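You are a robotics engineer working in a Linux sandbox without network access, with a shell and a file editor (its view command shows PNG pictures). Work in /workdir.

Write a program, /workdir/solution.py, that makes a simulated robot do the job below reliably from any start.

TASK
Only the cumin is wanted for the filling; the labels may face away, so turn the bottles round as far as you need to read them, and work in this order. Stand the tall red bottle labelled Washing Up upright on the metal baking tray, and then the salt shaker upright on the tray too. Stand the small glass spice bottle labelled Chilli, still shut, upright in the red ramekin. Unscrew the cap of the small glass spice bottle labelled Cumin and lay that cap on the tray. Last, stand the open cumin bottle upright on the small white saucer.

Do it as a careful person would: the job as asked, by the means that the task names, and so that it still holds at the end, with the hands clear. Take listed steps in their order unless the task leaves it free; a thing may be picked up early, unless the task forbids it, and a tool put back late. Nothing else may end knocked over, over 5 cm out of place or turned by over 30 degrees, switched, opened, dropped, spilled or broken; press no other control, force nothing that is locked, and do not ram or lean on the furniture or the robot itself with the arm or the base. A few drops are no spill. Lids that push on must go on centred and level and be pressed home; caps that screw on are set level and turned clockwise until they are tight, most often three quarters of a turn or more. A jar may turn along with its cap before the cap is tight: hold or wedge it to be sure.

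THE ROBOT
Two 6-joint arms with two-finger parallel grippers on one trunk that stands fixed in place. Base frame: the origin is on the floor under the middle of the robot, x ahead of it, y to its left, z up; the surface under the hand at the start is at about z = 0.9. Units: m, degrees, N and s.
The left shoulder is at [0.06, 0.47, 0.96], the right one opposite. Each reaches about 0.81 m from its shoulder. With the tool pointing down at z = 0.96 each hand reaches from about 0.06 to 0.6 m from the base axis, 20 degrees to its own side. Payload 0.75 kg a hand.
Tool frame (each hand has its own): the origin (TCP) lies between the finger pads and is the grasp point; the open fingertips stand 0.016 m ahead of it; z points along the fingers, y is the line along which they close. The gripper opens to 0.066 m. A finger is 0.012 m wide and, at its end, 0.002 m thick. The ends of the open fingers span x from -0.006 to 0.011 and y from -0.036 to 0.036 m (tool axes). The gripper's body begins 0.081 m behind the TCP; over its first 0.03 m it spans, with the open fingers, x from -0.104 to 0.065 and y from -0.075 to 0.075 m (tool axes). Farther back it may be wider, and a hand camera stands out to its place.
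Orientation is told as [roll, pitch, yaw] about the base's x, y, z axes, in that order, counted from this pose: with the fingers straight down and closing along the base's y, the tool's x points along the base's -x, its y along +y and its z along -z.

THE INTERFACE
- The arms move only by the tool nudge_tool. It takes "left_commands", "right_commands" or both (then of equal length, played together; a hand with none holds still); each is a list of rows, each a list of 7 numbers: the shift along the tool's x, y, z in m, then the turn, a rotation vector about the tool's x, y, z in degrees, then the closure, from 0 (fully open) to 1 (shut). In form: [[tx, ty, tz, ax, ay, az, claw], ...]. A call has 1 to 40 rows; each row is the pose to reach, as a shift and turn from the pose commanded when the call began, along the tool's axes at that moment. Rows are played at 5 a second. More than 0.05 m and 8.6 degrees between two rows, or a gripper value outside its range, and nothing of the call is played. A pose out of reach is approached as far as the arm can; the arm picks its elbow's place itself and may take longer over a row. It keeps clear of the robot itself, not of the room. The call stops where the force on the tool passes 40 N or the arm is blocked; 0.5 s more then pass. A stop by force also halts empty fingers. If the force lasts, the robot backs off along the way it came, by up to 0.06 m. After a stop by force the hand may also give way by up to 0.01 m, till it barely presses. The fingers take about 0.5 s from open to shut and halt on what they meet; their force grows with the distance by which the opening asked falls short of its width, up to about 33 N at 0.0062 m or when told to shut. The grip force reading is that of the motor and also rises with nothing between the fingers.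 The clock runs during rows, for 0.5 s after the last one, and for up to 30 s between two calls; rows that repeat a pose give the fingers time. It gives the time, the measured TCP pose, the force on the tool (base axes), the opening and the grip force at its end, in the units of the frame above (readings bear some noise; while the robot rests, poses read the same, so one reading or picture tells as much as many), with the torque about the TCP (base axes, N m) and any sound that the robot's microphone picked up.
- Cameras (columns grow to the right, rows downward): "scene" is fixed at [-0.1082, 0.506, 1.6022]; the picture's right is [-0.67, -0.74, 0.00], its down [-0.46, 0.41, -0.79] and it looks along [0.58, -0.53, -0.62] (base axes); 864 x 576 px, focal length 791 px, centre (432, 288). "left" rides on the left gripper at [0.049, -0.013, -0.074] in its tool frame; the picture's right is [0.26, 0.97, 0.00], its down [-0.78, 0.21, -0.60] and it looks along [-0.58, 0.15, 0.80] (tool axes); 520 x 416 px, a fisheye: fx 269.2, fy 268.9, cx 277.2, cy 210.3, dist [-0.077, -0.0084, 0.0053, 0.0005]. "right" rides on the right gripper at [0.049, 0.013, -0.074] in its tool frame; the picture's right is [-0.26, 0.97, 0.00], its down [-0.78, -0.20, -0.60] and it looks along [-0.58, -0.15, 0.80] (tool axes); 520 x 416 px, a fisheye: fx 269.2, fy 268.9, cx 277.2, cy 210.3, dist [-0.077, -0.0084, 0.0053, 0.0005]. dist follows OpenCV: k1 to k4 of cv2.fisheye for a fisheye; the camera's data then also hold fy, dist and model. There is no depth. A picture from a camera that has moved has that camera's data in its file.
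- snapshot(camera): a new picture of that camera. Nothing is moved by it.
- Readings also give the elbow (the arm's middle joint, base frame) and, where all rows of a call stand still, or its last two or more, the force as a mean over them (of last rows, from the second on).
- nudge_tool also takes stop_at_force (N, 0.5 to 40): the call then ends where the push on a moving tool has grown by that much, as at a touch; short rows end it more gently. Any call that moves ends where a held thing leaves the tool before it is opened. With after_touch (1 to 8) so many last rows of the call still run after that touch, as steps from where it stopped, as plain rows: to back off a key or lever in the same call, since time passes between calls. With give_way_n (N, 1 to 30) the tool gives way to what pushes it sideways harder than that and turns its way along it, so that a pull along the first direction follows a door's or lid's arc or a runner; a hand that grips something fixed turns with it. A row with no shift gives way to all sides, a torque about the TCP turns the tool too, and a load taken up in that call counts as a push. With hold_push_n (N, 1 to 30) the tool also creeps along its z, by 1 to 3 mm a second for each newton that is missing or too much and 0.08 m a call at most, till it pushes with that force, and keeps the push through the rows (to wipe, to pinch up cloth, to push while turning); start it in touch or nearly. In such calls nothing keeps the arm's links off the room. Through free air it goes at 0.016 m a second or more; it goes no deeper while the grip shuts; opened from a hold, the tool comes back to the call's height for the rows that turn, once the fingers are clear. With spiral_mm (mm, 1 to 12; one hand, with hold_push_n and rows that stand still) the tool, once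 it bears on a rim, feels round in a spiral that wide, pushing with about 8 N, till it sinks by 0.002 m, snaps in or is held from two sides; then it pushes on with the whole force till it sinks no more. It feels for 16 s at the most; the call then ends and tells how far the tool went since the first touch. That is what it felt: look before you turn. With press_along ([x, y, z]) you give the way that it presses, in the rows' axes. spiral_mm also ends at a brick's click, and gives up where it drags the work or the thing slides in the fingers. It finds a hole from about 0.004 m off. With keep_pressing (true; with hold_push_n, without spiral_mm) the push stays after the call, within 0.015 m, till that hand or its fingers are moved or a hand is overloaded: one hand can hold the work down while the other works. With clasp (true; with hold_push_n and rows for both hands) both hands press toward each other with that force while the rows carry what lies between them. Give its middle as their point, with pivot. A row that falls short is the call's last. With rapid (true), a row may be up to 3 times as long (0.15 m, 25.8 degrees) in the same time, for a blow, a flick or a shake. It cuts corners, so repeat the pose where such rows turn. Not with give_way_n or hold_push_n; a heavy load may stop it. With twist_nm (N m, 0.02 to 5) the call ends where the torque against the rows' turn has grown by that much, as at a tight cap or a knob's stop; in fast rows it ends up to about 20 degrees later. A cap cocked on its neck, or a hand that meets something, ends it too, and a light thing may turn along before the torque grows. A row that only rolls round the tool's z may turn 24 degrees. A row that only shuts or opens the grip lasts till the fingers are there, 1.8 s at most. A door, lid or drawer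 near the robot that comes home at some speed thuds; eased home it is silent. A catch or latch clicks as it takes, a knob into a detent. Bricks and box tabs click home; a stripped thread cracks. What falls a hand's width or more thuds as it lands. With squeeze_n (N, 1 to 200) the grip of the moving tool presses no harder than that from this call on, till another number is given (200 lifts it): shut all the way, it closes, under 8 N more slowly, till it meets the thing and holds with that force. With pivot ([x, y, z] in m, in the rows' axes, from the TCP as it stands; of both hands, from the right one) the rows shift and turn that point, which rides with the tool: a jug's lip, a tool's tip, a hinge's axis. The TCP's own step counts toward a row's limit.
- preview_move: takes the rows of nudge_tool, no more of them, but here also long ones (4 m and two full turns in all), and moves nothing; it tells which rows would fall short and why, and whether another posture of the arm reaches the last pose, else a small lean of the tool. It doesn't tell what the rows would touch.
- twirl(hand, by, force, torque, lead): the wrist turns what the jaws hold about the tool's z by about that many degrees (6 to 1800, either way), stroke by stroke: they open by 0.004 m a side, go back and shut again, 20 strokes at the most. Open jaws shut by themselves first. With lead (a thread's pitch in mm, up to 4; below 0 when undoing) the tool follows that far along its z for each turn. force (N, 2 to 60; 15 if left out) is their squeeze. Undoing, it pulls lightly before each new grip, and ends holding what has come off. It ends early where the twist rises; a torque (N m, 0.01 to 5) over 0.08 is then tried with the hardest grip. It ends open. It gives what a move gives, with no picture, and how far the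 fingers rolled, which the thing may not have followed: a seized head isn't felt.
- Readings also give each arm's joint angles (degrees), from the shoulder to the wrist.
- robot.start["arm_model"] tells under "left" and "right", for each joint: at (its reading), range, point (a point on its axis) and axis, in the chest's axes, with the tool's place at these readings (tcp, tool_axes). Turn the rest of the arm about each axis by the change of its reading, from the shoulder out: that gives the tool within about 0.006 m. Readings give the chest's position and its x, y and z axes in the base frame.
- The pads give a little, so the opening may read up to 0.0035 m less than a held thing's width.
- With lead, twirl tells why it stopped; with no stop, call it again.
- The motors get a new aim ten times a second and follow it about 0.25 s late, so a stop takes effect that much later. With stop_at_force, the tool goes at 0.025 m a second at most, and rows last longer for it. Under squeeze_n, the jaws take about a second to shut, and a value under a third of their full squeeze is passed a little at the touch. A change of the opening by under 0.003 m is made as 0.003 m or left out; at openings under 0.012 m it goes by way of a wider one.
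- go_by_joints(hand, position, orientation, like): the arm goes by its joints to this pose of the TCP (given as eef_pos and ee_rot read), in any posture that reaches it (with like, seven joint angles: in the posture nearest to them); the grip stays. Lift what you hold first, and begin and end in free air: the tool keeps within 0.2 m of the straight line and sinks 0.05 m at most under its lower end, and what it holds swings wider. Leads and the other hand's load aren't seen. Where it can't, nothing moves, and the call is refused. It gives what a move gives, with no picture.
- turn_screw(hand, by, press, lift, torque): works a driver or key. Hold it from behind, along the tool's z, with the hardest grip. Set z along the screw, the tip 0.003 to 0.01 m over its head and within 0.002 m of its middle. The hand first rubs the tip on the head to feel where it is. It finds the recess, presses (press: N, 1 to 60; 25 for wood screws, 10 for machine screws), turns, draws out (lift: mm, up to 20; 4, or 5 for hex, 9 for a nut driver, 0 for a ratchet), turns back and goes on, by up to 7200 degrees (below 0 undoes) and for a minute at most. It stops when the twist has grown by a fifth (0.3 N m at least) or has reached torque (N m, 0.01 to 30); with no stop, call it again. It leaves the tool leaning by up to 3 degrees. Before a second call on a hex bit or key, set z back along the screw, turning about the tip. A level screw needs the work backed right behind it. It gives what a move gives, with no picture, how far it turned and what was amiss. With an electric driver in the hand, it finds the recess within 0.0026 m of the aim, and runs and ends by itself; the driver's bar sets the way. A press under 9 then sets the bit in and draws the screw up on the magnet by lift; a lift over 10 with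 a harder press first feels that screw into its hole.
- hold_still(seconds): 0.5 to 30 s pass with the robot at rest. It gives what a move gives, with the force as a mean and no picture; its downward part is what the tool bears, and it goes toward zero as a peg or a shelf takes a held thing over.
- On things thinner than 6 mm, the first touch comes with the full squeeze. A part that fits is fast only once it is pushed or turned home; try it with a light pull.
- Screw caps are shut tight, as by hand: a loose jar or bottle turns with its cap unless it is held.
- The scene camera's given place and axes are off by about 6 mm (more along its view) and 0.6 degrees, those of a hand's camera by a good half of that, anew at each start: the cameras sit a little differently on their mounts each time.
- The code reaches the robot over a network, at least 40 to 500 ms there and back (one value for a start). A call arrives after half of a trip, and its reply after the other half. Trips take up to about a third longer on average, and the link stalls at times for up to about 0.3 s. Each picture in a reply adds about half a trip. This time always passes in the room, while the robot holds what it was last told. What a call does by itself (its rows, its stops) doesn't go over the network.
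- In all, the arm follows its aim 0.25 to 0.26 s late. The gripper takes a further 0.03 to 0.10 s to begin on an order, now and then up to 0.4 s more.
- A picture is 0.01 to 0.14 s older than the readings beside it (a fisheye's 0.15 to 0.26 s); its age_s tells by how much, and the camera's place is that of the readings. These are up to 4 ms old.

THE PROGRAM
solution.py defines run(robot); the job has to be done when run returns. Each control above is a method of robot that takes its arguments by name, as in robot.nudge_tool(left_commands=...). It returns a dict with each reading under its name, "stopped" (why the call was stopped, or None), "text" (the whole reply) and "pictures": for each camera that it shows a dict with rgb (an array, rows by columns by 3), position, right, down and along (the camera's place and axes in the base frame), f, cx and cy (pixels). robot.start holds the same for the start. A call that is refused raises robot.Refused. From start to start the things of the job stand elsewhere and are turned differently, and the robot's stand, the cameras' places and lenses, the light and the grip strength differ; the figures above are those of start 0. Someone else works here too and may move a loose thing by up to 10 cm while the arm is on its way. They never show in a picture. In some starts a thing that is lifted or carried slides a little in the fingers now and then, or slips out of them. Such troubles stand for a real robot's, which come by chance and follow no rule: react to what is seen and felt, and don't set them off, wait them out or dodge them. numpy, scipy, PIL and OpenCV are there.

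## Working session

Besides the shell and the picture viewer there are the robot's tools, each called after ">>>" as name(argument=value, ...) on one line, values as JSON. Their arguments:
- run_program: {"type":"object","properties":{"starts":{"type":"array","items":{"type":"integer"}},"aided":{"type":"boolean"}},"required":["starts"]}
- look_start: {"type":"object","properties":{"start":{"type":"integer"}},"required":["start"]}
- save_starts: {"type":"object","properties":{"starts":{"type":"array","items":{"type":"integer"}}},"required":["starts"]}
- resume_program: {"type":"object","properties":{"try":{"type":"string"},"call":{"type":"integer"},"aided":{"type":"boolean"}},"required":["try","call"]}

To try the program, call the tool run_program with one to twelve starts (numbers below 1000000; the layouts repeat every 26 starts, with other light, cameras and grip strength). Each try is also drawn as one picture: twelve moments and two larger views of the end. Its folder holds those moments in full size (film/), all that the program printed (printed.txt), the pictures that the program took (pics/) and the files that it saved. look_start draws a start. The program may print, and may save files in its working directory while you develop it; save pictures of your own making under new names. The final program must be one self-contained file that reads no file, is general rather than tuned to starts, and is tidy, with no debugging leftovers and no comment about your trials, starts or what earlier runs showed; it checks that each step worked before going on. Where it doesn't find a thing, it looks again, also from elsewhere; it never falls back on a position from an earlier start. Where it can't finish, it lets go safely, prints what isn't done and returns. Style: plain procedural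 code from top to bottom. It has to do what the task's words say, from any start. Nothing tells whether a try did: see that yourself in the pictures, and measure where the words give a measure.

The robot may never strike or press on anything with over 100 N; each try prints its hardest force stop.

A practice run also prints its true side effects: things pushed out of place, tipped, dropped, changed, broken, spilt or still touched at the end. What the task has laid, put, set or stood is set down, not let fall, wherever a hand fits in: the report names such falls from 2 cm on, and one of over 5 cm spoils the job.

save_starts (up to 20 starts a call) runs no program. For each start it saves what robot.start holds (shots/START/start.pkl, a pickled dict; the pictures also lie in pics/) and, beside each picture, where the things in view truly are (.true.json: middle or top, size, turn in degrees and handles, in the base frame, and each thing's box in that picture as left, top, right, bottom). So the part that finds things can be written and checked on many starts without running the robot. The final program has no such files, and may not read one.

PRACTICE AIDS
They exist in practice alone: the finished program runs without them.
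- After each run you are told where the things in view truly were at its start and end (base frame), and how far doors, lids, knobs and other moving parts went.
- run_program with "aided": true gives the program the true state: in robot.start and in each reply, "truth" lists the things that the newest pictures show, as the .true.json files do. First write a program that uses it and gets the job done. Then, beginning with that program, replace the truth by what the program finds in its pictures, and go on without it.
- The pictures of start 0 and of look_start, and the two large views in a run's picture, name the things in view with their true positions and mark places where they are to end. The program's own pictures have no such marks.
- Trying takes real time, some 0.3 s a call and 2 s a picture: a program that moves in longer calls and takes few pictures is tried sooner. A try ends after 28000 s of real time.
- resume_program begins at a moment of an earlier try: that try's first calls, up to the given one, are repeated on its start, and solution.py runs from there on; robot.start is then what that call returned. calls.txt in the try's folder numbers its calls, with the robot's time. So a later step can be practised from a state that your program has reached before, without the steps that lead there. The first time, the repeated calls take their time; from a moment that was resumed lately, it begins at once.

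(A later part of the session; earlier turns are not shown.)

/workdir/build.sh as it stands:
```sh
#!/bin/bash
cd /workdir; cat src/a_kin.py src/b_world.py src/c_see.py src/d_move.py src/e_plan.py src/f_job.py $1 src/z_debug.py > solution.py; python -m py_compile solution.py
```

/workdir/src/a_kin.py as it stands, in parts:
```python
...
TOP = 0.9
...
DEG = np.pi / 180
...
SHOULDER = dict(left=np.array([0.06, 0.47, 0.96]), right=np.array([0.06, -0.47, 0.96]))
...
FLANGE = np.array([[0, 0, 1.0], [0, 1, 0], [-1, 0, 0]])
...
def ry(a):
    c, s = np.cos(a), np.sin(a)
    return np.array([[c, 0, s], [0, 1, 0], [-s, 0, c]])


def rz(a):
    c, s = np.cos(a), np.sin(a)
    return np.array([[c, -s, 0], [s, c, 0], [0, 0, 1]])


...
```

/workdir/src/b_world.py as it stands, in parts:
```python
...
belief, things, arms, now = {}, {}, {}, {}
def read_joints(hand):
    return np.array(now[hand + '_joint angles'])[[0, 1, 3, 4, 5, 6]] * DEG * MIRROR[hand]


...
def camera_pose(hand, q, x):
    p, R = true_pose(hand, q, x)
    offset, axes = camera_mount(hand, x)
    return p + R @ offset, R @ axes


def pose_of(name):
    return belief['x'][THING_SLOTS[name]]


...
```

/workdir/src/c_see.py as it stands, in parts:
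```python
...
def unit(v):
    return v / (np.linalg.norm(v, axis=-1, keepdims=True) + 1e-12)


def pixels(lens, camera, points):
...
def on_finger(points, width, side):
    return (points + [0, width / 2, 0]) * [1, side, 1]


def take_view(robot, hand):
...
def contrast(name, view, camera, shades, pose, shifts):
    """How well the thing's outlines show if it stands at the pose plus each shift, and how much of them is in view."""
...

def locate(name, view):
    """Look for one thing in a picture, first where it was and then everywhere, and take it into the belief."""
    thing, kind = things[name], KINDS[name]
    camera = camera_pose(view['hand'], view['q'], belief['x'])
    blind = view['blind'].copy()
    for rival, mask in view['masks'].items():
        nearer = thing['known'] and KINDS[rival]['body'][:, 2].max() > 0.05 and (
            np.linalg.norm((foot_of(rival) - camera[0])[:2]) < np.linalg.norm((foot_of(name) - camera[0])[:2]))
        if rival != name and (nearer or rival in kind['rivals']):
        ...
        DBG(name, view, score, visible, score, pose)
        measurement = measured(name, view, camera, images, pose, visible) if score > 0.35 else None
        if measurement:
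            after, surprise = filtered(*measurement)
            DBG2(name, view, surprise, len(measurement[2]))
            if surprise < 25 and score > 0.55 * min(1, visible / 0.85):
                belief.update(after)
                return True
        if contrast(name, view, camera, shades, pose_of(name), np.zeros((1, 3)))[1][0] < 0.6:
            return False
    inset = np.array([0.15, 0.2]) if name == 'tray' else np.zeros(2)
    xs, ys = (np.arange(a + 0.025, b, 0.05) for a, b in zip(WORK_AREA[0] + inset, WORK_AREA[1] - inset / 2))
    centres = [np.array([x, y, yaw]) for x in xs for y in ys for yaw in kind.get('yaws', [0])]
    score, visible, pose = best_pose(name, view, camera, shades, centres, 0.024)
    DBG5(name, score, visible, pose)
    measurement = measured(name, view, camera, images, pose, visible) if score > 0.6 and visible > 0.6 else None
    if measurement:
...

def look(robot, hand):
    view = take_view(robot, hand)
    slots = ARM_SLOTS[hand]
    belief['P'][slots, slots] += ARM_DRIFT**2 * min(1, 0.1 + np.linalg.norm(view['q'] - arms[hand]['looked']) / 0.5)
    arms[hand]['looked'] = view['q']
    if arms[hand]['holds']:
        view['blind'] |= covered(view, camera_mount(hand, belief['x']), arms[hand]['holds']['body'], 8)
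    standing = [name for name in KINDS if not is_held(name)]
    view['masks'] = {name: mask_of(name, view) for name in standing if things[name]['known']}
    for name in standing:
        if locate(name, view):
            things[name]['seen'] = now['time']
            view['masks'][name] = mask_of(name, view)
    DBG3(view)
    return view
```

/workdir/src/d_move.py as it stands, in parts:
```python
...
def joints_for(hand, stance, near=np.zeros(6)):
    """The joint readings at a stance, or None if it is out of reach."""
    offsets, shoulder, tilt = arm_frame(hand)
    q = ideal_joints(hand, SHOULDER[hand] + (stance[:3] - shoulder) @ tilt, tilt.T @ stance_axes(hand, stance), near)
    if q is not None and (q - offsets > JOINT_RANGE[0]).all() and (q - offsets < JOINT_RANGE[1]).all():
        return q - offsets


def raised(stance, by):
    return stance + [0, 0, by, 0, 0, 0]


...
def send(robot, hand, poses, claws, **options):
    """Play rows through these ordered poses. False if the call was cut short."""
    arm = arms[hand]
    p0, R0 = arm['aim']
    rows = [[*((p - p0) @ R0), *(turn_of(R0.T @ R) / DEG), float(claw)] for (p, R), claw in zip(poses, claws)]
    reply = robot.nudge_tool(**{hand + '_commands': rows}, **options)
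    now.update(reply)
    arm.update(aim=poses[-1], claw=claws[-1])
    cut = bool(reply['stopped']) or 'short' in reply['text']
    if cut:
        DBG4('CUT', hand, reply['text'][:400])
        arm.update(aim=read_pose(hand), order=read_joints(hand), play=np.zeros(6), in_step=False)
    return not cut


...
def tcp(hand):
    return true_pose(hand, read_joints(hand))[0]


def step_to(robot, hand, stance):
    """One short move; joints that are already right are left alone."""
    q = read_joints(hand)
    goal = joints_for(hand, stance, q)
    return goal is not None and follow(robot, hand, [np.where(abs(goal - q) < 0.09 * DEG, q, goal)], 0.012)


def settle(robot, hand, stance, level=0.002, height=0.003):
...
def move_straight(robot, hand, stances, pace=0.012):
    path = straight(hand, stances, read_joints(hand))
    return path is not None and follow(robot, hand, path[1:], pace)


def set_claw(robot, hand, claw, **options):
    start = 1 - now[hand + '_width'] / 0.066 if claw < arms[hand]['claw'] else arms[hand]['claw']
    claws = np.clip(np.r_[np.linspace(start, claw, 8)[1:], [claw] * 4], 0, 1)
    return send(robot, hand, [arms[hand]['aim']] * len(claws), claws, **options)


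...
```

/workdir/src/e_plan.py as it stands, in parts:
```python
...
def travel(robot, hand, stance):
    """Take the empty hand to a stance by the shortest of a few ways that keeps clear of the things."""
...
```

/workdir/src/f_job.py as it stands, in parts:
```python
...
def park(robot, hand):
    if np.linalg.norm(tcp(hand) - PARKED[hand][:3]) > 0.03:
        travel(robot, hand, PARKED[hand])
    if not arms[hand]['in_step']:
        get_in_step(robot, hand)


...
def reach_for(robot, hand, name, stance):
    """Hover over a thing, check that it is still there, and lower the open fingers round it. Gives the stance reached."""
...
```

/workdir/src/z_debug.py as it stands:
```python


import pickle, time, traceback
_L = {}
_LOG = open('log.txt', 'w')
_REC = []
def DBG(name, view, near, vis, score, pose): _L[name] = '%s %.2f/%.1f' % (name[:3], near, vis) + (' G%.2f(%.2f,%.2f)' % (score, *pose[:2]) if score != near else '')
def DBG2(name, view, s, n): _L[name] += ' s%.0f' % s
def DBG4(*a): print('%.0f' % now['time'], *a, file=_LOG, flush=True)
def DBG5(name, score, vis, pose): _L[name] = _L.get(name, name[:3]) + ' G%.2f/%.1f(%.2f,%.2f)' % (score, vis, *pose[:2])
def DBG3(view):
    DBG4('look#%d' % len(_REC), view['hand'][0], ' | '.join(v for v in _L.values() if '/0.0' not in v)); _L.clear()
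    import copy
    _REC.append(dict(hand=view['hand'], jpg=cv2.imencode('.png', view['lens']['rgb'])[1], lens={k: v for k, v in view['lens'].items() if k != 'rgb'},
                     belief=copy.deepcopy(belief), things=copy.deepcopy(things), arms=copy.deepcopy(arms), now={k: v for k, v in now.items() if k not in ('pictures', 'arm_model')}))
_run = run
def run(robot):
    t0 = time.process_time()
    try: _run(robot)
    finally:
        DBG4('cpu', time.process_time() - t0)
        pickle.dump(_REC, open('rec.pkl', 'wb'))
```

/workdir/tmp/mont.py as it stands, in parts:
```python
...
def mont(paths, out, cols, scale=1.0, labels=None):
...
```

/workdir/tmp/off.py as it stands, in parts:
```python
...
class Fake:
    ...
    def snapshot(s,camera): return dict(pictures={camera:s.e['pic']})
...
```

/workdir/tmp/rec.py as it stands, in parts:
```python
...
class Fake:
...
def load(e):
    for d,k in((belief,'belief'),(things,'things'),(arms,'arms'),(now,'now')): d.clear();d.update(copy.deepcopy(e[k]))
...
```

```bash
cd /workdir && for s in 0 1 2 3; do echo == $s; grep -E "NOT|PLAN|closed|lifted|carried|CUT|calib|cpu| G" runs/010_start$s/log.txt | cut -c1-200; done; sed -n '/PLAN bottle/,/PLAN chilli/p' runs/010_start3/log.txt | cut -c1-190
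```

```text
== 0
41 look#0 l cum G0.99/1.0(0.33,0.10) | sau G0.98/0.8(0.40,-0.13) | bot G0.82/0.9(0.37,0.32) | ram G0.96/0.7(0.55,-0.07) | chi G0.98/0.9(0.47,0.09) | tra G0.90/0.9(0.66,0.21) | sal G0.70/1.0(0.39,0.21)
65 look#3 r cum 1.00/1.0 s0 | sau 0.54/1.0 s2 G0.53/0.8(0.61,0.10) | bot 0.84/0.6 s1 | ram 0.86/1.0 s5 | chi 1.00/0.9 s2 | tra 0.72/0.7 s3 | sal 0.98/0.7 s1
75 PLAN bottle tray 0.45999999999999974 left [ 0.36503556  0.32713634  1.1        30.          0.          0.        ]
80 NOT SEEN at hover bottle
87 look#6 l cum 0.57/0.4 s1 | sau 0.61/0.4 s0 | bot 0.81/0.8 s48 G0.80/0.7(0.34,0.33) | ram 0.29/0.2 | chi 0.14/0.1 | tra 0.10/0.1 | sal 0.15/0.1
94 closed left bottle 0.0 26.1
112 look#9 l cum 1.00/1.0 s2 | sau 0.99/1.0 s0 | bot 0.32/1.0 G0.79/1.0(0.35,0.32) | ram 0.16/0.1 | chi 0.83/0.6 s2 | tra 0.99/0.7 s1 | sal 0.92/1.0 s0
112 PLAN bottle tray 0.45999999999999974 left [ 0.35682962  0.31958816  1.1        30.          0.          0.        ]
125 look#11 l cum 0.89/0.6 s3 | sau 0.58/0.5 s0 | bot 0.87/0.8 s34 G0.85/0.8(0.35,0.32) | ram 0.43/0.3 s0 | chi 0.17/0.2 | tra 0.30/0.3 | sal 0.16/0.1
132 closed left bottle 0.0298 32.5
135 lifted 0.0298
143 carried 0.0298
166 PLAN salt tray 0.8060207997034129 left [ 0.38131242  0.21333864  0.955      45.          0.          0.        ]
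171 look#16 l cum 0.96/0.8 s1 | sau 0.16/0.1 | bot 0.00/0.5 | ram 0.26/0.2 | chi 0.30/0.6 G0.60/0.7(0.51,0.07) | tra 0.62/0.6 s5 | sal 1.00/0.7 s3
178 look#17 l sau 0.00/0.1 | bot 0.67/0.6 s6 | ram 0.24/0.2 | chi 0.68/0.5 s4 | tra 0.34/0.3 | sal 0.47/0.8 s1 G0.41/0.8(0.38,0.21)
178 NOT SEEN at bottom salt
182 closed left salt 0.0332 33.0
185 lifted 0.0332
191 carried 0.0332
214 look#20 l sau 0.34/0.4 | ram 0.93/0.8 s1 | chi 0.49/0.3 s6 | tra 0.32/0.3 | sal 0.32/0.8 G0.47/0.6(0.72,-0.21)
220 look#21 l cum 1.00/1.0 s2 | sau 1.00/0.7 s2 | bot 0.50/0.5 s2 | ram 1.00/1.0 s0 | chi 0.98/0.9 s1 | tra 0.98/0.8 s0 | sal 0.07/1.0 G0.52/1.0(0.76,0.36)
230 look#23 l cum 1.00/1.0 s10 | sau 1.00/1.0 s0 | bot 0.88/1.0 s3 | ram 0.98/1.0 s0 | chi 0.97/0.9 s2 | tra 0.97/0.6 s1 | sal 0.07/1.0 G0.62/0.7(0.75,0.16)
230 PLAN chilli ramekin 4.2067981102598075 right [ 0.47283736  0.10403527  0.994      35.          0.          0.        ]
244 look#24 r bot 0.85/0.8 s0 | ram 0.00/0.1 | chi 0.95/0.8 s6 | tra 0.72/0.7 s12 | sal 0.02/0.5 G0.47/0.6(0.47,0.05)
256 closed right chilli 0.0372 32.4
259 lifted 0.0372
260 look#26 r tra 0.81/0.6 s4 | sal 0.02/1.0 G0.41/1.0(0.59,0.05)
265 carried 0.0372
286 look#28 r ram 0.24/0.1 | chi 1.00/0.6 s0 | tra 0.38/0.4 s4 | sal 0.08/0.9 G0.55/0.8(0.80,0.07)
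292 PLAN cumin counter 0.027777777777777672 left [ 0.35187354  0.11827092  0.962      30.          0.          0.        ]
304 look#30 l cum 0.94/1.0 s3 | sau 0.70/0.7 s1 | bot 0.36/0.2 s3 | ram 0.19/0.1 | chi 0.64/0.9 s1 | tra 0.43/0.4 s5 | sal 0.22/1.0 G0.63/0.5(0.45,-0.02)
311 look#31 l cum 0.07/1.0 G0.08/0.6(0.33,0.11) | sau 0.51/0.5 s1 | tra 0.49/0.3 s1 | sal 0.00/0.3
311 NOT SEEN at bottom cumin
317 closed left cumin 0.038 31.6
320 lifted 0.038
321 look#32 l sau 0.58/0.6 s5 | tra 0.40/0.3 s1 | sal 0.05/1.0 G0.29/0.2(0.30,0.16)
324 carried 0.038
325 look#33 l sau 0.63/0.9 s1 | tra 0.31/0.3 | sal 0.07/0.8 G0.34/0.3(0.59,-0.29)
346 look#34 l cum 0.95/1.0 s1 | sau 0.79/0.8 s6 | bot 0.44/0.3 s2 | ram 0.30/0.2 | chi 0.58/0.9 s3 | tra 0.39/0.3 s4 | sal 0.22/1.0 G0.62/0.6(0.49,-0.05)
352 look#35 l cum 1.00/1.0 s0 | sau 1.00/0.7 s1 | bot 0.62/0.5 s1 | ram 0.91/0.6 s0 | chi 0.27/0.6 G0.48/0.9(0.84,-0.06) | tra 0.99/0.8 s1 | sal 0.22/0.3
357 cpu 13.969232099
== 1
41 look#0 l cum G0.98/1.0(0.46,0.17) | sau G0.86/0.8(0.41,-0.13) | bot G0.82/1.0(0.45,0.34) | ram G0.95/0.7(0.56,-0.06) | chi G1.00/0.9(0.35,0.14) | tra G0.99/0.7(0.66,0.21) | sal G0.75/1.0(0.39,0.21)
65 look#3 r cum 0.21/1.0 G1.00/1.0(0.46,0.15) | sau 0.75/0.8 s3 | bot 0.87/1.0 s2 | ram 0.99/1.0 s0 | chi 0.99/0.9 s2 | tra 0.75/0.7 s1 | sal 0.19/0.1
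75 PLAN bottle tray 0.45999999999999974 left [ 0.44363613  0.33911793  1.1        30.          0.          0.        ]
90 closed left bottle 0.0288 32.4
93 lifted 0.0288
100 carried 0.0288
132 PLAN salt tray 4.15994120925053 left [  0.38265163   0.21171089   0.955       45.         -40.
144 look#12 l cum 0.16/0.1 | bot 0.00/0.2 | ram 0.37/0.4 s1 | chi 0.44/0.3 s4 | tra 0.24/0.2 | sal 0.32/0.9 G0.43/0.8(0.46,-0.19)
144 NOT SEEN at bottom salt
149 closed left salt 0.0364 32.8
153 lifted 0.0364
161 carried 0.0364
188 look#15 l bot 0.13/0.2 | ram 0.98/0.6 s3 | tra 0.30/0.2 | sal 0.31/0.9 G0.54/0.6(0.60,-0.08)
195 look#16 l cum 0.99/1.0 s1 | sau 0.96/0.7 s0 | bot 0.50/0.4 s0 | ram 0.99/0.9 s0 | chi 1.00/0.9 s0 | tra 1.00/0.8 s1 | sal 0.05/1.0 G0.52/1.0(0.76,0.36)
205 look#18 l cum 1.00/1.0 s1 | sau 0.95/1.0 s0 | bot 0.87/1.0 s0 | ram 0.96/1.0 s0 | chi 1.00/0.9 s1 | tra 0.98/0.6 s1 | sal 0.02/1.0 G0.56/0.7(0.75,0.31)
210 look#19 l cum 0.12/0.2 | sau 0.82/0.7 s1 | bot 0.82/1.0 s1 | ram 0.99/1.0 s0 | tra 1.00/0.6 s0 | sal 0.06/1.0 G0.54/0.8(0.78,0.29)
226 look#21 r cum 1.00/0.6 s0 | sau 0.86/0.5 s0 | bot 0.91/1.0 s1 | ram 0.99/1.0 s0 | chi 0.98/0.9 s0 | tra 0.93/0.6 s1 | sal 0.05/0.6 G0.50/0.7(0.75,0.21)
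231 PLAN chilli ramekin 4.0 right [ 0.35217554  0.14691368  0.994      35.          0.          0.        ]
238 look#23 r cum 1.00/0.6 s2 | bot 0.14/0.1 | chi 0.94/0.9 s0 | tra 0.40/0.3 s1 | sal 0.33/1.0 G0.42/0.7(0.41,0.11)
242 look#24 r chi 0.58/0.9 s1 | tra 0.35/0.3 s1 | sal 0.16/1.0 G0.58/0.7(0.55,0.14)
245 closed right chilli 0.0371 32.0
249 lifted 0.0371
250 look#25 r cum 1.00/0.7 s0 | bot 0.49/0.3 s0 | tra 0.34/0.3 | sal 0.30/1.0 G0.38/0.7(0.85,0.22)
256 carried 0.0371
282 PLAN cumin counter 0.027777777777777672 left [ 0.47090658  0.18499433  0.962      30.          0.          0.        ]
301 look#30 l cum 0.19/1.0 G0.18/1.0(0.47,0.18) | sau 0.74/0.6 s1 | bot 0.21/0.2 | ram 0.30/0.4 | tra 0.34/0.3
301 NOT SEEN at bottom cumin
305 closed left cumin 0.041 33.0
307 lifted 0.041
312 carried 0.041
313 look#32 l sau 0.61/0.8 s0 | bot 0.21/0.1 | tra 0.34/0.3 | sal 0.04/0.7 G0.34/0.3(0.60,-0.28)
334 look#33 l cum 0.98/1.0 s0 | sau 0.66/0.9 s0 | bot 0.56/0.3 s0 | ram 0.18/0.1 | chi 0.56/0.9 s4 | tra 0.41/0.3 s4 | sal 0.20/1.0 G0.63/0.6(0.49,-0.03)
340 look#34 l cum 0.99/1.0 s1 | sau 0.95/0.7 s1 | ram 1.00/0.6 s0 | chi 0.25/0.8 G0.52/0.9(0.85,-0.06) | tra 0.99/0.9 s1 | sal 0.09/1.0 G0.50/1.0(0.76,0.37)
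346 cpu 10.722439498
== 2
41 look#0 l cum G1.00/1.0(0.44,0.14) | sau G0.96/1.0(0.42,-0.13) | bot G0.71/0.9(0.38,0.36) | ram G0.95/0.7(0.56,-0.06) | chi G0.97/0.9(0.31,0.04) | tra G0.88/0.9(0.65,0.22) | sal G0.67/1.0(0.38,0.21)
75 PLAN bottle tray 0.34837785082680817 left [ 0.36872678  0.36926112  1.1        30.          0.          0.        ]
92 closed left bottle 0.0274 27.2
95 lifted 0.0274
102 carried 0.0274
127 PLAN salt tray 0.27283644569013077 left [ 0.37689038  0.21392845  0.955      45.          0.          0.        ]
144 closed left salt 0.0363 32.8
147 lifted 0.0363
154 carried 0.0363
175 look#15 l bot 0.19/0.1 | ram 0.96/1.0 s2 | tra 0.40/0.3 s8 | sal 0.22/1.0 G0.51/0.5(0.57,-0.05)
182 look#16 l cum 1.00/1.0 s2 | sau 1.00/1.0 s1 | bot 0.35/0.2 | ram 0.99/0.9 s0 | chi 1.00/0.9 s0 | tra 1.00/0.9 s1 | sal 0.06/1.0 G0.52/1.0(0.75,0.37)
192 look#18 l cum 1.00/1.0 s2 | sau 0.99/1.0 s0 | bot 0.87/1.0 s0 | ram 0.98/1.0 s0 | chi 0.99/0.9 s1 | tra 0.99/0.8 s2 | sal 0.06/1.0 G0.58/0.7(0.74,0.30)
197 look#19 l sau 0.86/0.8 s1 | bot 0.84/1.0 s1 | ram 0.98/1.0 s0 | tra 0.99/0.7 s1 | sal 0.06/1.0 G0.56/0.6(0.79,0.18)
218 PLAN chilli ramekin 4.0 right [ 0.31738527  0.04624157  0.994      35.          0.          0.        ]
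232 closed right chilli 0.0376 33.4
235 lifted 0.0376
242 carried 0.0376
272 PLAN cumin counter 0.027777777777777672 left [ 0.4436479   0.15835077  0.962      30.          0.          0.        ]
285 look#29 l cum 0.89/1.0 s3 | sau 0.60/0.8 s0 | bot 0.52/0.3 s1 | ram 0.55/0.4 s1 | chi 0.48/0.7 s1 | tra 0.40/0.3 s11 | sal 0.36/0.9 s2 G0.43/0.8(0.47,0.00)
292 look#30 l cum 0.17/1.0 G0.14/0.6(0.40,0.16) | sau 0.64/0.9 s1 | ram 0.31/0.3 | chi 0.66/0.5 s4 | tra 0.28/0.3 | sal 0.06/0.5
292 NOT SEEN at bottom cumin
296 closed left cumin 0.0416 32.3
299 lifted 0.0416
303 carried 0.0413
304 look#32 l sau 0.66/0.9 s1 | bot 0.26/0.2 | tra 0.37/0.3 s3 | sal 0.16/1.0 G0.34/0.5(0.59,-0.28)
326 look#33 l cum 0.91/1.0 s0 | sau 0.71/1.0 s0 | bot 0.77/0.5 s3 | chi 0.63/0.8 s1 | tra 0.47/0.4 s3 | sal 0.17/1.0 G0.49/0.5(0.45,0.00)
332 look#34 l cum 1.00/1.0 s1 | sau 1.00/1.0 s0 | bot 0.35/0.2 | ram 0.78/0.5 s0 | chi 0.31/0.6 | tra 0.99/0.9 s1 | sal 0.05/1.0 G0.52/1.0(0.75,0.37)
337 cpu 9.566777679000001
== 3
44 look#0 l cum G1.00/1.0(0.43,0.07) | sau G0.99/0.7(0.43,-0.11) | bot G0.80/1.0(0.44,0.39) | ram G0.97/1.0(0.58,-0.06) | chi G0.95/0.9(0.31,0.01) | tra G0.98/0.8(0.66,0.22) | sal G0.88/1.0(0.38,0.20)
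80 PLAN bottle tray 0.2236700936703671 left [ 0.43649319  0.39655143  1.1        20.          0.          0.        ]
85 NOT SEEN at hover bottle
90 look#6 l bot 0.82/0.8 G0.70/0.8(0.42,0.40) | tra 0.18/0.3
90 NOT SEEN at bottom bottle
95 closed left bottle 0.0274 32.8
98 lifted 0.0274
101 CUT left time: 101.2
101 carried 0.0
116 PLAN bottle tray 0.32086796726699585 left [ 0.43741161  0.39285986  1.1        20.          0.          0.        ]
122 NOT SEEN at hover bottle
127 look#12 l bot 0.84/0.8 G0.84/0.8(0.43,0.39) | tra 0.21/0.3
135 closed left bottle 0.0274 27.1
138 lifted 0.0274
146 carried 0.0269
183 PLAN salt tray 6.933347799794049e-31 left [ 0.3812645   0.20832923  0.955      45.          0.          0.        ]
196 look#19 l cum 0.27/0.2 | sau 0.16/0.1 | bot 0.49/0.4 s5 | ram 0.42/0.5 s3 | tra 0.34/0.3 | sal 0.34/1.0 G0.30/1.0(0.38,0.21)
196 NOT SEEN at bottom salt
201 closed left salt 0.0366 28.2
204 lifted 0.0366
211 carried 0.0366
235 look#22 l bot 0.20/0.1 | ram 0.96/1.0 s1 | tra 0.42/0.3 s6 | sal 0.15/0.8 G0.51/0.6(0.57,-0.06)
242 look#23 l cum 1.00/1.0 s0 | sau 0.99/0.7 s0 | bot 0.44/0.3 | ram 0.99/0.8 s0 | chi 0.98/0.9 s0 | tra 1.00/0.9 s1 | sal 0.05/1.0 G0.52/1.0(0.76,0.36)
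253 look#25 l cum 1.00/1.0 s0 | sau 1.00/0.9 s0 | bot 0.87/1.0 s1 | ram 0.98/1.0 s0 | chi 0.99/0.9 s0 | tra 1.00/0.7 s0 | sal 0.06/1.0 G0.57/0.7(0.74,0.29)
258 look#26 l cum 0.63/0.4 s1 | sau 0.84/0.7 s0 | bot 0.85/1.0 s1 | ram 0.98/1.0 s0 | tra 1.00/0.6 s1 | sal 0.02/1.0 G0.50/0.6(0.78,0.17)
281 PLAN chilli ramekin 4.0 right [3.16827448e-01 1.55112826e-02 9.94000000e-01 3.50000000e+01
298 closed right chilli 0.0373 32.9
301 lifted 0.0373
308 carried 0.0373
310 look#33 r bot 0.22/0.1 | ram 0.19/0.1 | tra 0.37/0.3 s4 | sal 0.20/0.9 G0.31/0.8(0.77,-0.23)
333 look#34 r ram 0.27/0.2 | chi 0.99/0.7 s0 | tra 0.51/0.4 s2 | sal 0.28/0.8 G0.60/0.7(0.80,0.07)
339 PLAN cumin counter 0.027777777777777672 left [ 0.42801878  0.06272355  0.962      30.          0.          0.        ]
353 look#36 l cum 0.92/1.0 s2 | sau 0.72/0.9 s1 | bot 0.27/0.2 | chi 0.51/0.9 s1 G0.50/0.9(0.59,-0.06) | tra 0.36/0.3 s2 | sal 0.30/1.0 G0.54/0.6(0.50,-0.07)
359 look#37 l cum 0.19/1.0 G0.18/0.6(0.39,0.07) | sau 0.67/0.8 s1 | bot 0.00/0.1 | tra 0.28/0.3 | sal 0.14/0.4
359 NOT SEEN at bottom cumin
363 closed left cumin 0.0419 32.2
366 lifted 0.0419
367 look#38 l sau 0.68/0.9 s0 | bot 0.20/0.2 | tra 0.31/0.3 | sal 0.13/0.8 G0.34/0.4(0.60,-0.31)
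371 carried 0.0419
372 look#39 l sau 0.67/0.9 s1 | tra 0.33/0.3 | sal 0.03/0.8 G0.35/0.4(0.60,-0.30)
396 look#40 l cum 0.93/1.0 s0 | sau 0.79/1.0 s1 | bot 0.52/0.3 s2 | ram 0.14/0.1 | chi 0.56/0.9 s2 | tra 0.39/0.3 s7 | sal 0.40/1.0 s5 G0.56/0.6(0.42,-0.08)
403 look#41 l cum 1.00/1.0 s0 | sau 0.99/0.8 s0 | bot 0.80/0.6 s0 | ram 0.60/0.4 s0 | chi 0.31/0.6 | tra 0.99/0.9 s1 | sal 0.04/1.0 G0.52/1.0(0.76,0.36)
408 cpu 13.125106068
80 PLAN bottle tray 0.2236700936703671 left [ 0.43649319  0.39655143  1.1        20.          0.          0.        ]
80 travel left [ 0.436  0.397  1.171 20.     0.     0.   ] 0.023
85 look#5 l tra 0.32/0.2
85 NOT SEEN at hover bottle
85 settled left 0 [ 0.3 -0.1 -0.7]
90 look#6 l bot 0.82/0.8 G0.70/0.8(0.42,0.40) | tra 0.18/0.3
90 NOT SEEN at bottom bottle
90 settled left 0 [-0.5  1.  -0.6]
95 closed left bottle 0.0274 32.8
95 way [[0.436, 0.397, 1.1, 20.0, 0.0, 0.0], [0.436, 0.397, 1.142, 20.0, 0.0, 0.0], [0.559, 0.311, 1.142, 20.0, 0.0, 0.0], [0.681, 0.225, 1.142, 20.0, 0.0, 0.0], [0.681, 0.225, 1.142, 20.0, 
98 lifted 0.0274
100 look#7 l tra 0.26/0.2
101 CUT left time: 101.2
left_eef_pos: [0.4346, 0.3948, 1.1424]
left_ee_rot: [2.9, -69.6, -14.4]
left_ft_force: [0.8, -0.2, 3.2]
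left_ft_torque: [0.1, 0.26, -0.04]
left_width: 0.0
left_gripper_force: 25.4
left_joint angles: [11.4, -30.9, 0.0, 127.8, -0.6, 13.5, -0.5]
left_elbow: [-0.0411, 0.4901, 1.2478]
right_eef_pos: [0.3001, -0.4481, 1.2493]
right_ee_rot: [4.5, -34.8, -1.7]
right_ft_force: [0.0, -2.1, -1.4]
101 carried 0.0
102 look#8 l tra 0.23/0.2
110 look#9 l tra 0.31/0.2
110 travel left [ 0.33  0.25  1.27 68.    0.    0.  ] 0.029
116 look#10 l cum 1.00/1.0 s0 | sau 1.00/0.8 s0 | bot 0.86/1.0 s0 | ram 0.99/0.8 s0 | chi 0.98/0.9 s0 | tra 1.00/0.9 s1 | sal 0.87/1.0 s0
116 PLAN bottle tray 0.32086796726699585 left [ 0.43741161  0.39285986  1.1        20.          0.          0.        ]
116 travel left [ 0.437  0.393  1.172 20.     0.     0.   ] 0.023
122 look#11 l tra 0.31/0.2
122 NOT SEEN at hover bottle
122 settled left 0 [ 0.  -0.2  2.6]
127 look#12 l bot 0.84/0.8 G0.84/0.8(0.43,0.39) | tra 0.21/0.3
131 settled left 1 [ 0.4 -0.3  0.4]
135 closed left bottle 0.0274 27.1
135 way [[0.438, 0.396, 1.1, 20.0, 0.0, 0.0], [0.438, 0.396, 1.142, 20.0, 0.0, 0.0], [0.558, 0.311, 1.142, 20.0, 0.0, 0.0], [0.679, 0.226, 1.142, 20.0, 0.0, 0.0], [0.679, 0.226, 1.142, 20.0,
138 lifted 0.0274
139 look#13 l tra 0.26/0.2
146 carried 0.0269
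147 look#14 l 
151 settled left 2 [ 0.9 -0.   0.4]
156   down [ 0.1  0.6 10.9] [10.4, -4.9, 0.5]
158   down [-0.2  0.8  7.4] [9.7, -2.6, -0.4]
160   down [1.3 0.1 2. ] [-1.5, 1.3, 1.2]
161   down [ 0.9 -1.   1.1] [18.0, -6.9, 2.6]
163   down [-0.6  2.2  0.8] [24.6, -9.6, 3.6]
171 look#15 l 
171 travel left [ 0.33  0.25  1.27 68.    0.    0.  ] 0.029
178 look#16 l cum 1.00/1.0 s1 | sau 1.00/0.7 s0 | bot 0.53/0.5 | ram 1.00/0.8 s0 | chi 0.98/0.9 s0 | tra 1.00/0.9 s1 | sal 0.88/1.0 s1
178 travel left [ 0.3   0.39  1.28 72.    0.    0.  ] 0.232
183 look#17 l cum 1.00/1.0 s0 | sau 1.00/0.7 s0 | bot 0.85/1.0 s0 | ram 0.47/0.3 s0 | chi 0.97/0.9 s0 | tra 1.00/0.8 s0 | sal 0.94/1.0 s0
183 PLAN salt tray 6.933347799794049e-31 left [ 0.3812645   0.20832923  0.955      45.          0.          0.        ]
183 travel left [ 0.381  0.208  1.021 45.     0.     0.   ] 0.006
189 look#18 l sau 0.72/0.6 s1 | bot 0.00/0.1 | ram 0.93/0.6 s2 | chi 0.82/0.9 s6 | tra 0.56/0.7 s7 | sal 1.00/0.8 s2
192 settled left 1 [ 0.  -1.5 -0.5]
196 look#19 l cum 0.27/0.2 | sau 0.16/0.1 | bot 0.49/0.4 s5 | ram 0.42/0.5 s3 | tra 0.34/0.3 | sal 0.34/1.0 G0.30/1.0(0.38,0.21)
196 NOT SEEN at bottom salt
196 settled left 0 [0.4 1.2 0.7]
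201 closed left salt 0.0366 28.2
201 way [[0.38, 0.208, 0.955, 45.0, 0.0, 0.0], [0.38, 0.208, 0.996, 45.0, 0.0, 0.0], [0.479, 0.178, 0.996, 45.0, 0.0, 0.0], [0.578, 0.148, 0.996, 45.0, 0.0, 0.0], [0.578, 0.148, 0.996, 45.0,
204 lifted 0.0366
206 look#20 l sau 0.67/0.7 s0 | chi 0.68/0.6 s6 | tra 0.41/0.4 s3
211 carried 0.0366
212 look#21 l bot 0.00/0.1 | ram 0.92/1.0 s5 | tra 0.30/0.2
212 settled left 0 [ 0.9 -0.8 -2.2]
217   down [ 0.8 -0.8 11.2] [2.7, -1.4, 5.2]
219   down [-0.6 -0.1  7. ] [2.6, -1.1, 6.3]
221   down [-0.1  0.4  4.4] [2.1, 0.3, 5.4]
223   down [-0.2  0.4 -2.4] [-7.0, 5.3, 0.7]
225   down [ 0.4 -2.6 -2. ] [3.6, -3.1, 8.1]
226   down [ 1.2 -1.8 -2. ] [3.3, -2.1, 5.0]
235 look#22 l bot 0.20/0.1 | ram 0.96/1.0 s1 | tra 0.42/0.3 s6 | sal 0.15/0.8 G0.51/0.6(0.57,-0.06)
235 travel left [ 0.33  0.25  1.27 68.    0.    0.  ] 0.008
242 look#23 l cum 1.00/1.0 s0 | sau 0.99/0.7 s0 | bot 0.44/0.3 | ram 0.99/0.8 s0 | chi 0.98/0.9 s0 | tra 1.00/0.9 s1 | sal 0.05/1.0 G0.52/1.0(0.76,0.36)
242 travel left [ 0.3   0.39  1.28 72.    0.    0.  ] 0.229
247 look#24 l cum 1.00/1.0 s0 | sau 0.98/0.8 s0 | bot 0.86/1.0 s0 | ram 0.29/0.2 | chi 0.98/0.9 s0 | tra 1.00/0.7 s0
247 travel left [ 0.27  0.14  1.24 68.    0.    0.  ] 0.202
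253 look#25 l cum 1.00/1.0 s0 | sau 1.00/0.9 s0 | bot 0.87/1.0 s1 | ram 0.98/1.0 s0 | chi 0.99/0.9 s0 | tra 1.00/0.7 s0 | sal 0.06/1.0 G0.57/0.7(0.74,0.29)
253 travel left [ 0.45  0.22  1.27 55.    0.    0.  ] 0.166
258 look#26 l cum 0.63/0.4 s1 | sau 0.84/0.7 s0 | bot 0.85/1.0 s1 | ram 0.98/1.0 s0 | tra 1.00/0.6 s1 | sal 0.02/1.0 G0.50/0.6(0.78,0.17)
258 travel left [ 0.3   0.56  1.3  55.    0.    0.  ] 0.163
265 travel right [ 2.9e-01 -6.0e-02  1.2e+00  6.4e+01  0.0e+00  0.0e+00] 0.168
271 look#27 r cum 0.99/1.0 s0 | sau 1.00/1.0 s0 | bot 0.88/1.0 s2 | ram 0.99/1.0 s1 | chi 0.97/0.9 s1 | tra 0.76/0.7 s1 | sal 0.00/0.4
271 travel right [ 0.42 -0.12  1.19 62.    0.    0.  ] 0.147
276 look#28 r cum 1.00/1.0 s0 | sau 0.86/0.5 s0 | bot 0.90/1.0 s1 | ram 1.00/1.0 s1 | chi 0.98/0.7 s0 | tra 0.95/0.6 s1 | sal 0.08/0.4
276 travel right [ 0.3  -0.22  1.24 70.    0.    0.  ] 0.158
281 look#29 r cum 0.59/0.4 s0 | sau 1.00/1.0 s0 | bot 0.93/1.0 s1 | ram 0.99/1.0 s0 | chi 0.99/0.9 s1 | tra 0.83/0.6 s0 | sal 0.00/0.6
281 PLAN chilli ramekin 4.0 right [3.16827448e-01 1.55112826e-02 9.94000000e-01 3.50000000e+01
```

```bash
cd /workdir && python tmp/rec.py 010_start0 5 6 11 17 20 31 010_start3 6 13 19
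```

```text
(no output)
```

View /workdir/tmp/a.png

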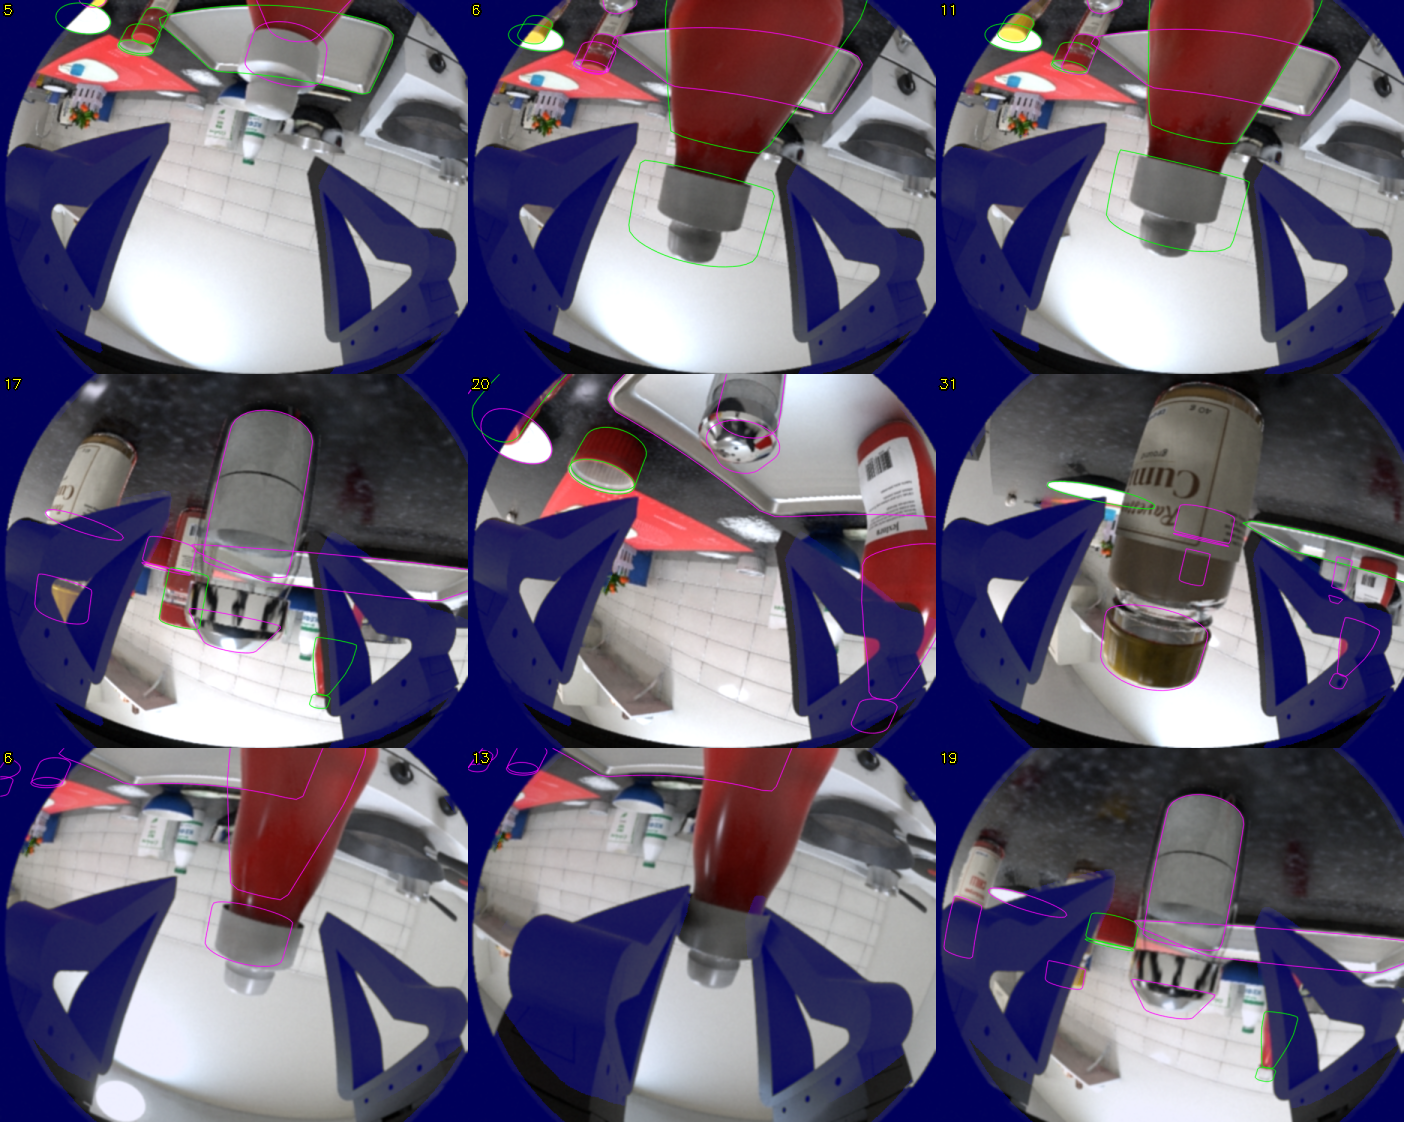

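```bash
cd /workdir && cat > tmp/crop.py <<'E'
# crop.py x y z half  run idx... : crops round a 3D point
import sys; sys.path.insert(0,'/workdir/tmp')
from rec import *
P=np.array(list(map(float,sys.argv[1:4])));H=float(sys.argv[4]);ims=[];lab=[]
for a in sys.argv[5:]:
    if ',' in a: P=np.array(eval(a));continue
    if not a.isdigit(): D=pickle.load(open(glob.glob('/workdir/runs/*'+a+'/rec.pkl')[-1],'rb'));continue
    e=D[int(a)];R=Fake();R.e=e;load(e);v=take_view(R,e['hand']);cam=camera_pose(v['hand'],v['q'],belief['x'])
    u=pixels(v['lens'],cam,P);h=H*270/np.linalg.norm(P-cam[0]);s=110/h
    M=np.array([[-s,0,110+s*u[0]],[0,-s,110+s*u[1]]])
    ims.append(cv2.warpAffine(np.uint8(np.clip(v['lens']['rgb']*arms[e['hand']]['gain'],0,255))[...,::-1].copy(),M,(220,220),flags=cv2.INTER_CUBIC));lab.append(a)
mont(ims,'/workdir/tmp/a.png',6,1,lab)
E
python tmp/crop.py 0.577 0.151 0.95 0.08 010_start0 20 21 23 24 29 35  0.618,0.113,0.95 010_start1 15 16 18 19 20 21 0.58,0.15,0.95 010_start3 22 23 25 26 27 28
```

```text
(no output)
```

View /workdir/tmp/a.png

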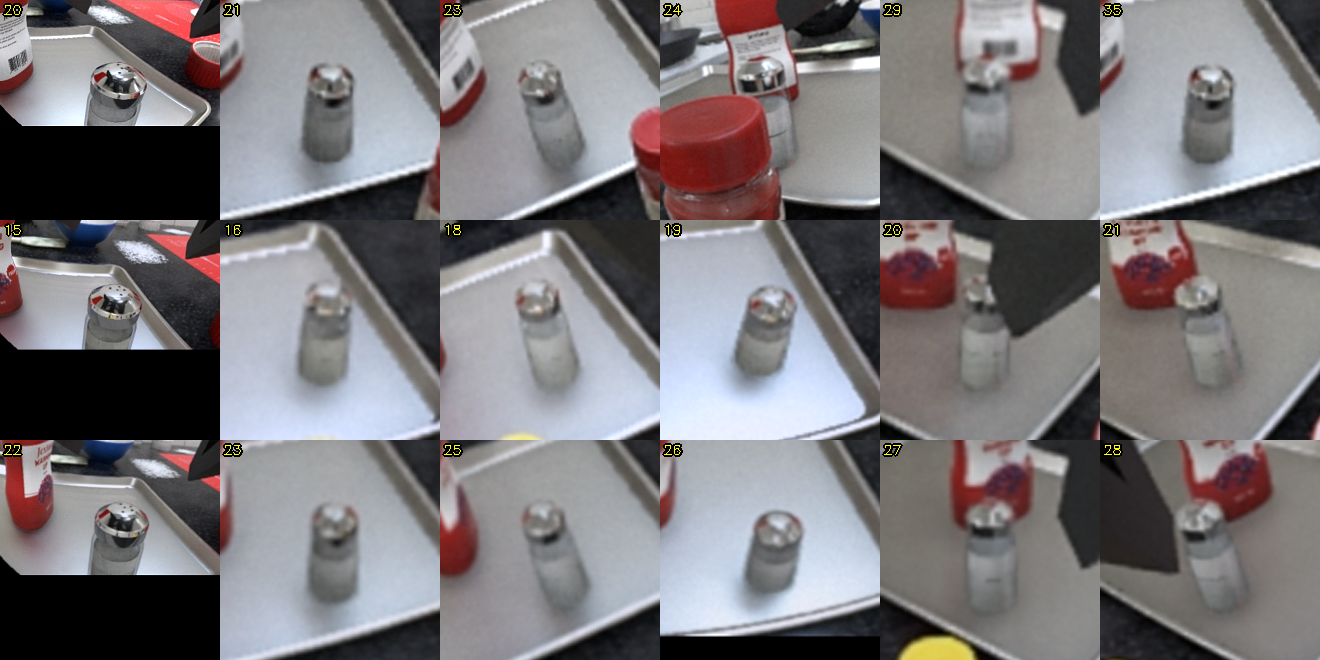

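```bash
cd /workdir && cat > tmp/geo.py <<'E'
import sys; sys.path.insert(0,'/workdir/tmp')
from rec import *
from scipy.spatial import cKDTree
D=pickle.load(open('runs/010_start0/rec.pkl','rb'));load(D[-1]);belief['x'][:34]=0
def dense(c,inner,outer):
    c=np.c_[c,np.broadcast_to(inner,len(c)),np.broadcast_to(outer,len(c))]
    rim=np.concatenate([np.linspace(a,b,int(np.linalg.norm(b-a)/0.002)+1,endpoint=False) for a,b in zip(c,np.roll(c,-1,0))])
    return np.array([[x,y,z] for x,z,a,b in rim for y in np.linspace(a,b,int((b-a)/0.003)+2)])
F=dense([(-0.003, 0.016), (0.01, 0.016), (0.018, -0.032), (0.028, -0.055), (0.018, -0.08), (-0.025, -0.08),(-0.031, -0.055)], [0, 0, 0.005, 0.006, 0.006, 0.006, 0.006], [0.003, 0.003, 0.023, 0.03, 0.03, 0.03, 0.03])
B=np.concatenate([dense([(0.02, -0.08), (0.02, -0.103), (-0.026, -0.103), (-0.026, -0.08)], -0.077, 0.077),
    dense([(0.044, -0.087), (0.057, -0.078), (0.066, -0.09), (0.053, -0.1)], -0.024, 0.024),
    dense([(-0.06, -0.118), (-0.104, -0.097), (-0.114, -0.119), (-0.073, -0.139)], -0.021, 0.021),
    dense([(0.02, -0.11), (0.03, -0.23), (-0.037, -0.23), (-0.035, -0.11)], -0.03, 0.03)])
fin=lambda w:np.r_[on_finger(F,w,1),on_finger(F,w,-1)]
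for pitch,h in((12,.058),(8,.06),(8,.063),(4,.066),(0,.072)):
    R=ry(pitch*DEG)@FLANGE;A=np.r_[fin(.041),B]@R.T+[0,0,h];T=cKDTree(A);out=[]
    for r in range(0,181,15):
        Rl=rz(np.pi+r*DEG)@ry(np.pi/2)@FLANGE
        out.append('%d/%d'%tuple(T.query(c@Rl.T+[0,0,.103])[0].min()*1e3 for c in(fin(.05),B)))
    print(pitch,h,'floor %.0f'%(A[:,2].min()*1e3),' '.join(out))
for pitch in(90,80,70,60):
  for z in(.92,.96,1.0,1.05):
    ok=[r for r in np.arange(.1,.8,.01) if joints_for('left',np.array([.06+r,.47,z,pitch,0,0])) is not None]
    print(pitch,z,round(min(ok),2),round(max(ok),2),joints_for('left',np.array([.06+max(ok),.47,z,pitch,0,0]))/DEG)
E
python tmp/geo.py; tail -5 runs/010_start0/calls.txt | cut -c1-200; python -c "
import pickle;D=pickle.load(open('runs/010_start0/rec.pkl','rb'));print(D[-1]['now']['time'])"
```

```text
12 0.058 floor 12 13/10 9/9 6/13 6/11 5/0 7/0 14/0 12/0 8/1 6/15 5/10 6/10 10/13
8 0.06 floor 7 13/10 9/10 6/16 6/18 5/6 7/5 14/7 13/6 8/8 6/23 5/19 6/19 9/22
8 0.063 floor 10 10/7 7/7 4/14 3/17 3/4 7/3 14/5 11/4 6/6 3/23 3/17 4/17 7/20
4 0.066 floor 6 9/13 5/12 3/20 3/23 2/11 6/10 13/14 11/11 6/14 3/29 3/26 3/25 6/28
0 0.072 floor 6 4/18 1/18 0/24 0/29 0/18 5/17 13/21 10/18 4/21 1/35 0/32 0/31 1/35
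90 0.92 0.1 0.58 [ 0.    56.52  24.995  0.    98.485 -0.   ]
90 0.96 0.1 0.56 [ 0.    48.061 33.534  0.    98.405 -0.   ]
90 1.0 0.1 0.55 [  0.     47.193  27.365   0.    105.442  -0.   ]
90 1.05 0.1 0.52 [  0.     38.916  32.825   0.    108.259  -0.   ]
80 0.92 0.1 0.61 [ 0.    53.33  31.767  0.    84.904 -0.   ]
80 0.96 0.1 0.6 [ 0.    50.664 29.173  0.    90.163 -0.   ]
80 1.0 0.1 0.58 [ 0.    44.189 33.61   0.    92.2   -0.   ]
80 1.05 0.1 0.56 [ 0.    41.162 29.3    0.    99.538 -0.   ]
70 0.92 0.1 0.65 [ 0.    56.622 27.115  0.    76.263 -0.   ]
70 0.96 0.1 0.64 [ 0.    53.841 24.796  0.    81.363 -0.   ]
70 1.0 0.1 0.62 [ 0.    46.434 31.17   0.    82.396 -0.   ]
70 1.05 0.1 0.6 [ 0.    43.079 27.544  0.    89.377 -0.   ]
60 0.92 0.1 0.68 [ 0.    55.099 32.891  0.    62.01  -0.   ]
60 0.96 0.1 0.67 [ 0.    51.444 32.26   0.    66.296 -0.   ]
60 1.0 0.1 0.66 [ 0.    49.469 28.29   0.    72.241 -0.   ]
60 1.05 0.1 0.64 [ 0.    45.331 26.26   0.    78.409 -0.   ]
166 346.4 s snapshot
167 351.4 s nudge_tool
168 352.5 s hold_still
169 352.5 s snapshot
170 357.4 s nudge_tool
352.5
```

```bash
cd /workdir && cat > mkres.py <<'E'
# python mkres.py run_dir look_index extra.py : build a solution that resumes from that look with function go(robot) of extra.py
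import sys,pickle,base64,zlib,glob,os
d=glob.glob('runs/*'+sys.argv[1])[-1];e=pickle.load(open(d+'/rec.pkl','rb'))[int(sys.argv[2])]
st={k:e[k] for k in('belief','things','arms','now')}
call=[l.split()[0] for l in open(d+'/calls.txt') if 'snapshot' in l and abs(float(l.split()[1])-e['now']['time'])<0.3]
open('tmp/res.py','w').write('''
import pickle, base64, zlib
def run(robot):
    st = pickle.loads(zlib.decompress(base64.b64decode(%r)))
    for d, k in ((belief, 'belief'), (things, 'things'), (arms, 'arms'), (now, 'now')): d.update(st[k])
    go(robot)
'''%base64.b64encode(zlib.compress(pickle.dumps(st)))+open(sys.argv[3]).read())
os.system('./build.sh tmp/res.py');print(d,'call',call)
E
cat > tmp/go1.py <<'E'
def go(robot):
    def rd(tag):
        DBG4(tag, 'L', np.round(np.array(now['left_eef_pos'])*1e3,1), 'q6 %.1f' % (read_joints('left')[5]/DEG), 'w', now['left_width'], 'T', now['left_ft_torque'][2], 'Fz', now['left_ft_force'][2],
             'R', np.round(np.array(now['right_eef_pos'])*1e3,1), now['right_ee_rot'], now['right_width'], now['stopped'], [l for l in now['text'].split('\n') if 'sound' in l or 'hear' in l])
    park(robot, 'left')
    xy = pose_of('cumin')[:2]
    hold = reach_for(robot, 'right', 'cumin', np.r_[xy, TOP + 0.058, 11, 0, 0])
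    set_claw(robot, 'right', 1)
    rd('held')
    a, b = xy - SHOULDER['left'][:2], SHOULDER['right'][:2] - xy
    roll = (np.arctan2(a[1], a[0]) - np.arctan2(b[1], b[0])) / DEG
    top = np.r_[xy, TOP + 0.103, 90, 0, roll]
    far = np.r_[xy - 0.1 * unit(a), TOP + 0.2, 90, 0, roll]
    travel(robot, 'left', far)
    move_straight(robot, 'left', [far, raised(top, 0.05)])
    look(robot, 'left')
    top[:2] = pose_of('cumin')[:2]
    settle(robot, 'left', raised(top, 0.05))
    set_claw(robot, 'left', 0.15)
    move_straight(robot, 'left', [raised(top, 0.05), top])
    settle(robot, 'left', top)
    look(robot, 'left'); look(robot, 'right'); robot.snapshot(camera='scene')
    rd('down')
    turned = lambda by: top + [0, 0, 0, 0, 0, by]
    move_straight(robot, 'left', [top, turned(40)], 0.03)
    for k in range(7):
        settle(robot, 'left', turned(40))
        set_claw(robot, 'left', 1); rd('shut')
        move_straight(robot, 'left', [turned(40), turned(-40)], 0.02); rd('turned')
        z = tcp('left')[2] - tcp('right')[2]
        step_to(robot, 'left', raised(turned(-40), 0.012)); rd('pulled')
        look(robot, 'right')
        if tcp('left')[2] - tcp('right')[2] - z > 0.008:
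            break
        step_to(robot, 'left', turned(-40))
        set_claw(robot, 'left', 0.24); rd('open')
        move_straight(robot, 'left', [turned(-40), turned(40)], 0.03)
    move_straight(robot, 'left', [turned(-40), raised(turned(-40), 0.05)]); rd('up')
    look(robot, 'left'); look(robot, 'right'); robot.snapshot(camera='scene')
E
python - <<'E'
s=open('/workdir/src/d_move.py').read()
s=s.replace("DBG4('CUT', hand, reply['text'][:400])","DBG4('CUT', hand, reply['stopped'], [l for l in reply['text'].split('\\n') if 'short' in l or 'sound' in l])")
open('/workdir/src/d_move.py','w').write(s)
s=open('/workdir/src/c_see.py').read()
s=s.replace("def locate(name, view):","def locate(name, view, search):").replace("        if contrast(name, view, camera, shades, pose_of(name), np.zeros((1, 3)))[1][0] < 0.6:","        if not search or contrast(name, view, camera, shades, pose_of(name), np.zeros((1, 3)))[1][0] < 0.6:")
s=s.replace("def look(robot, hand):","def look(robot, hand, search=False):").replace("if locate(name, view):","if locate(name, view, search):")
open('/workdir/src/c_see.py','w').write(s)
E
python mkres.py 010_start0 35 tmp/go1.py
```

```text
runs/010_start0 call ['169']
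```

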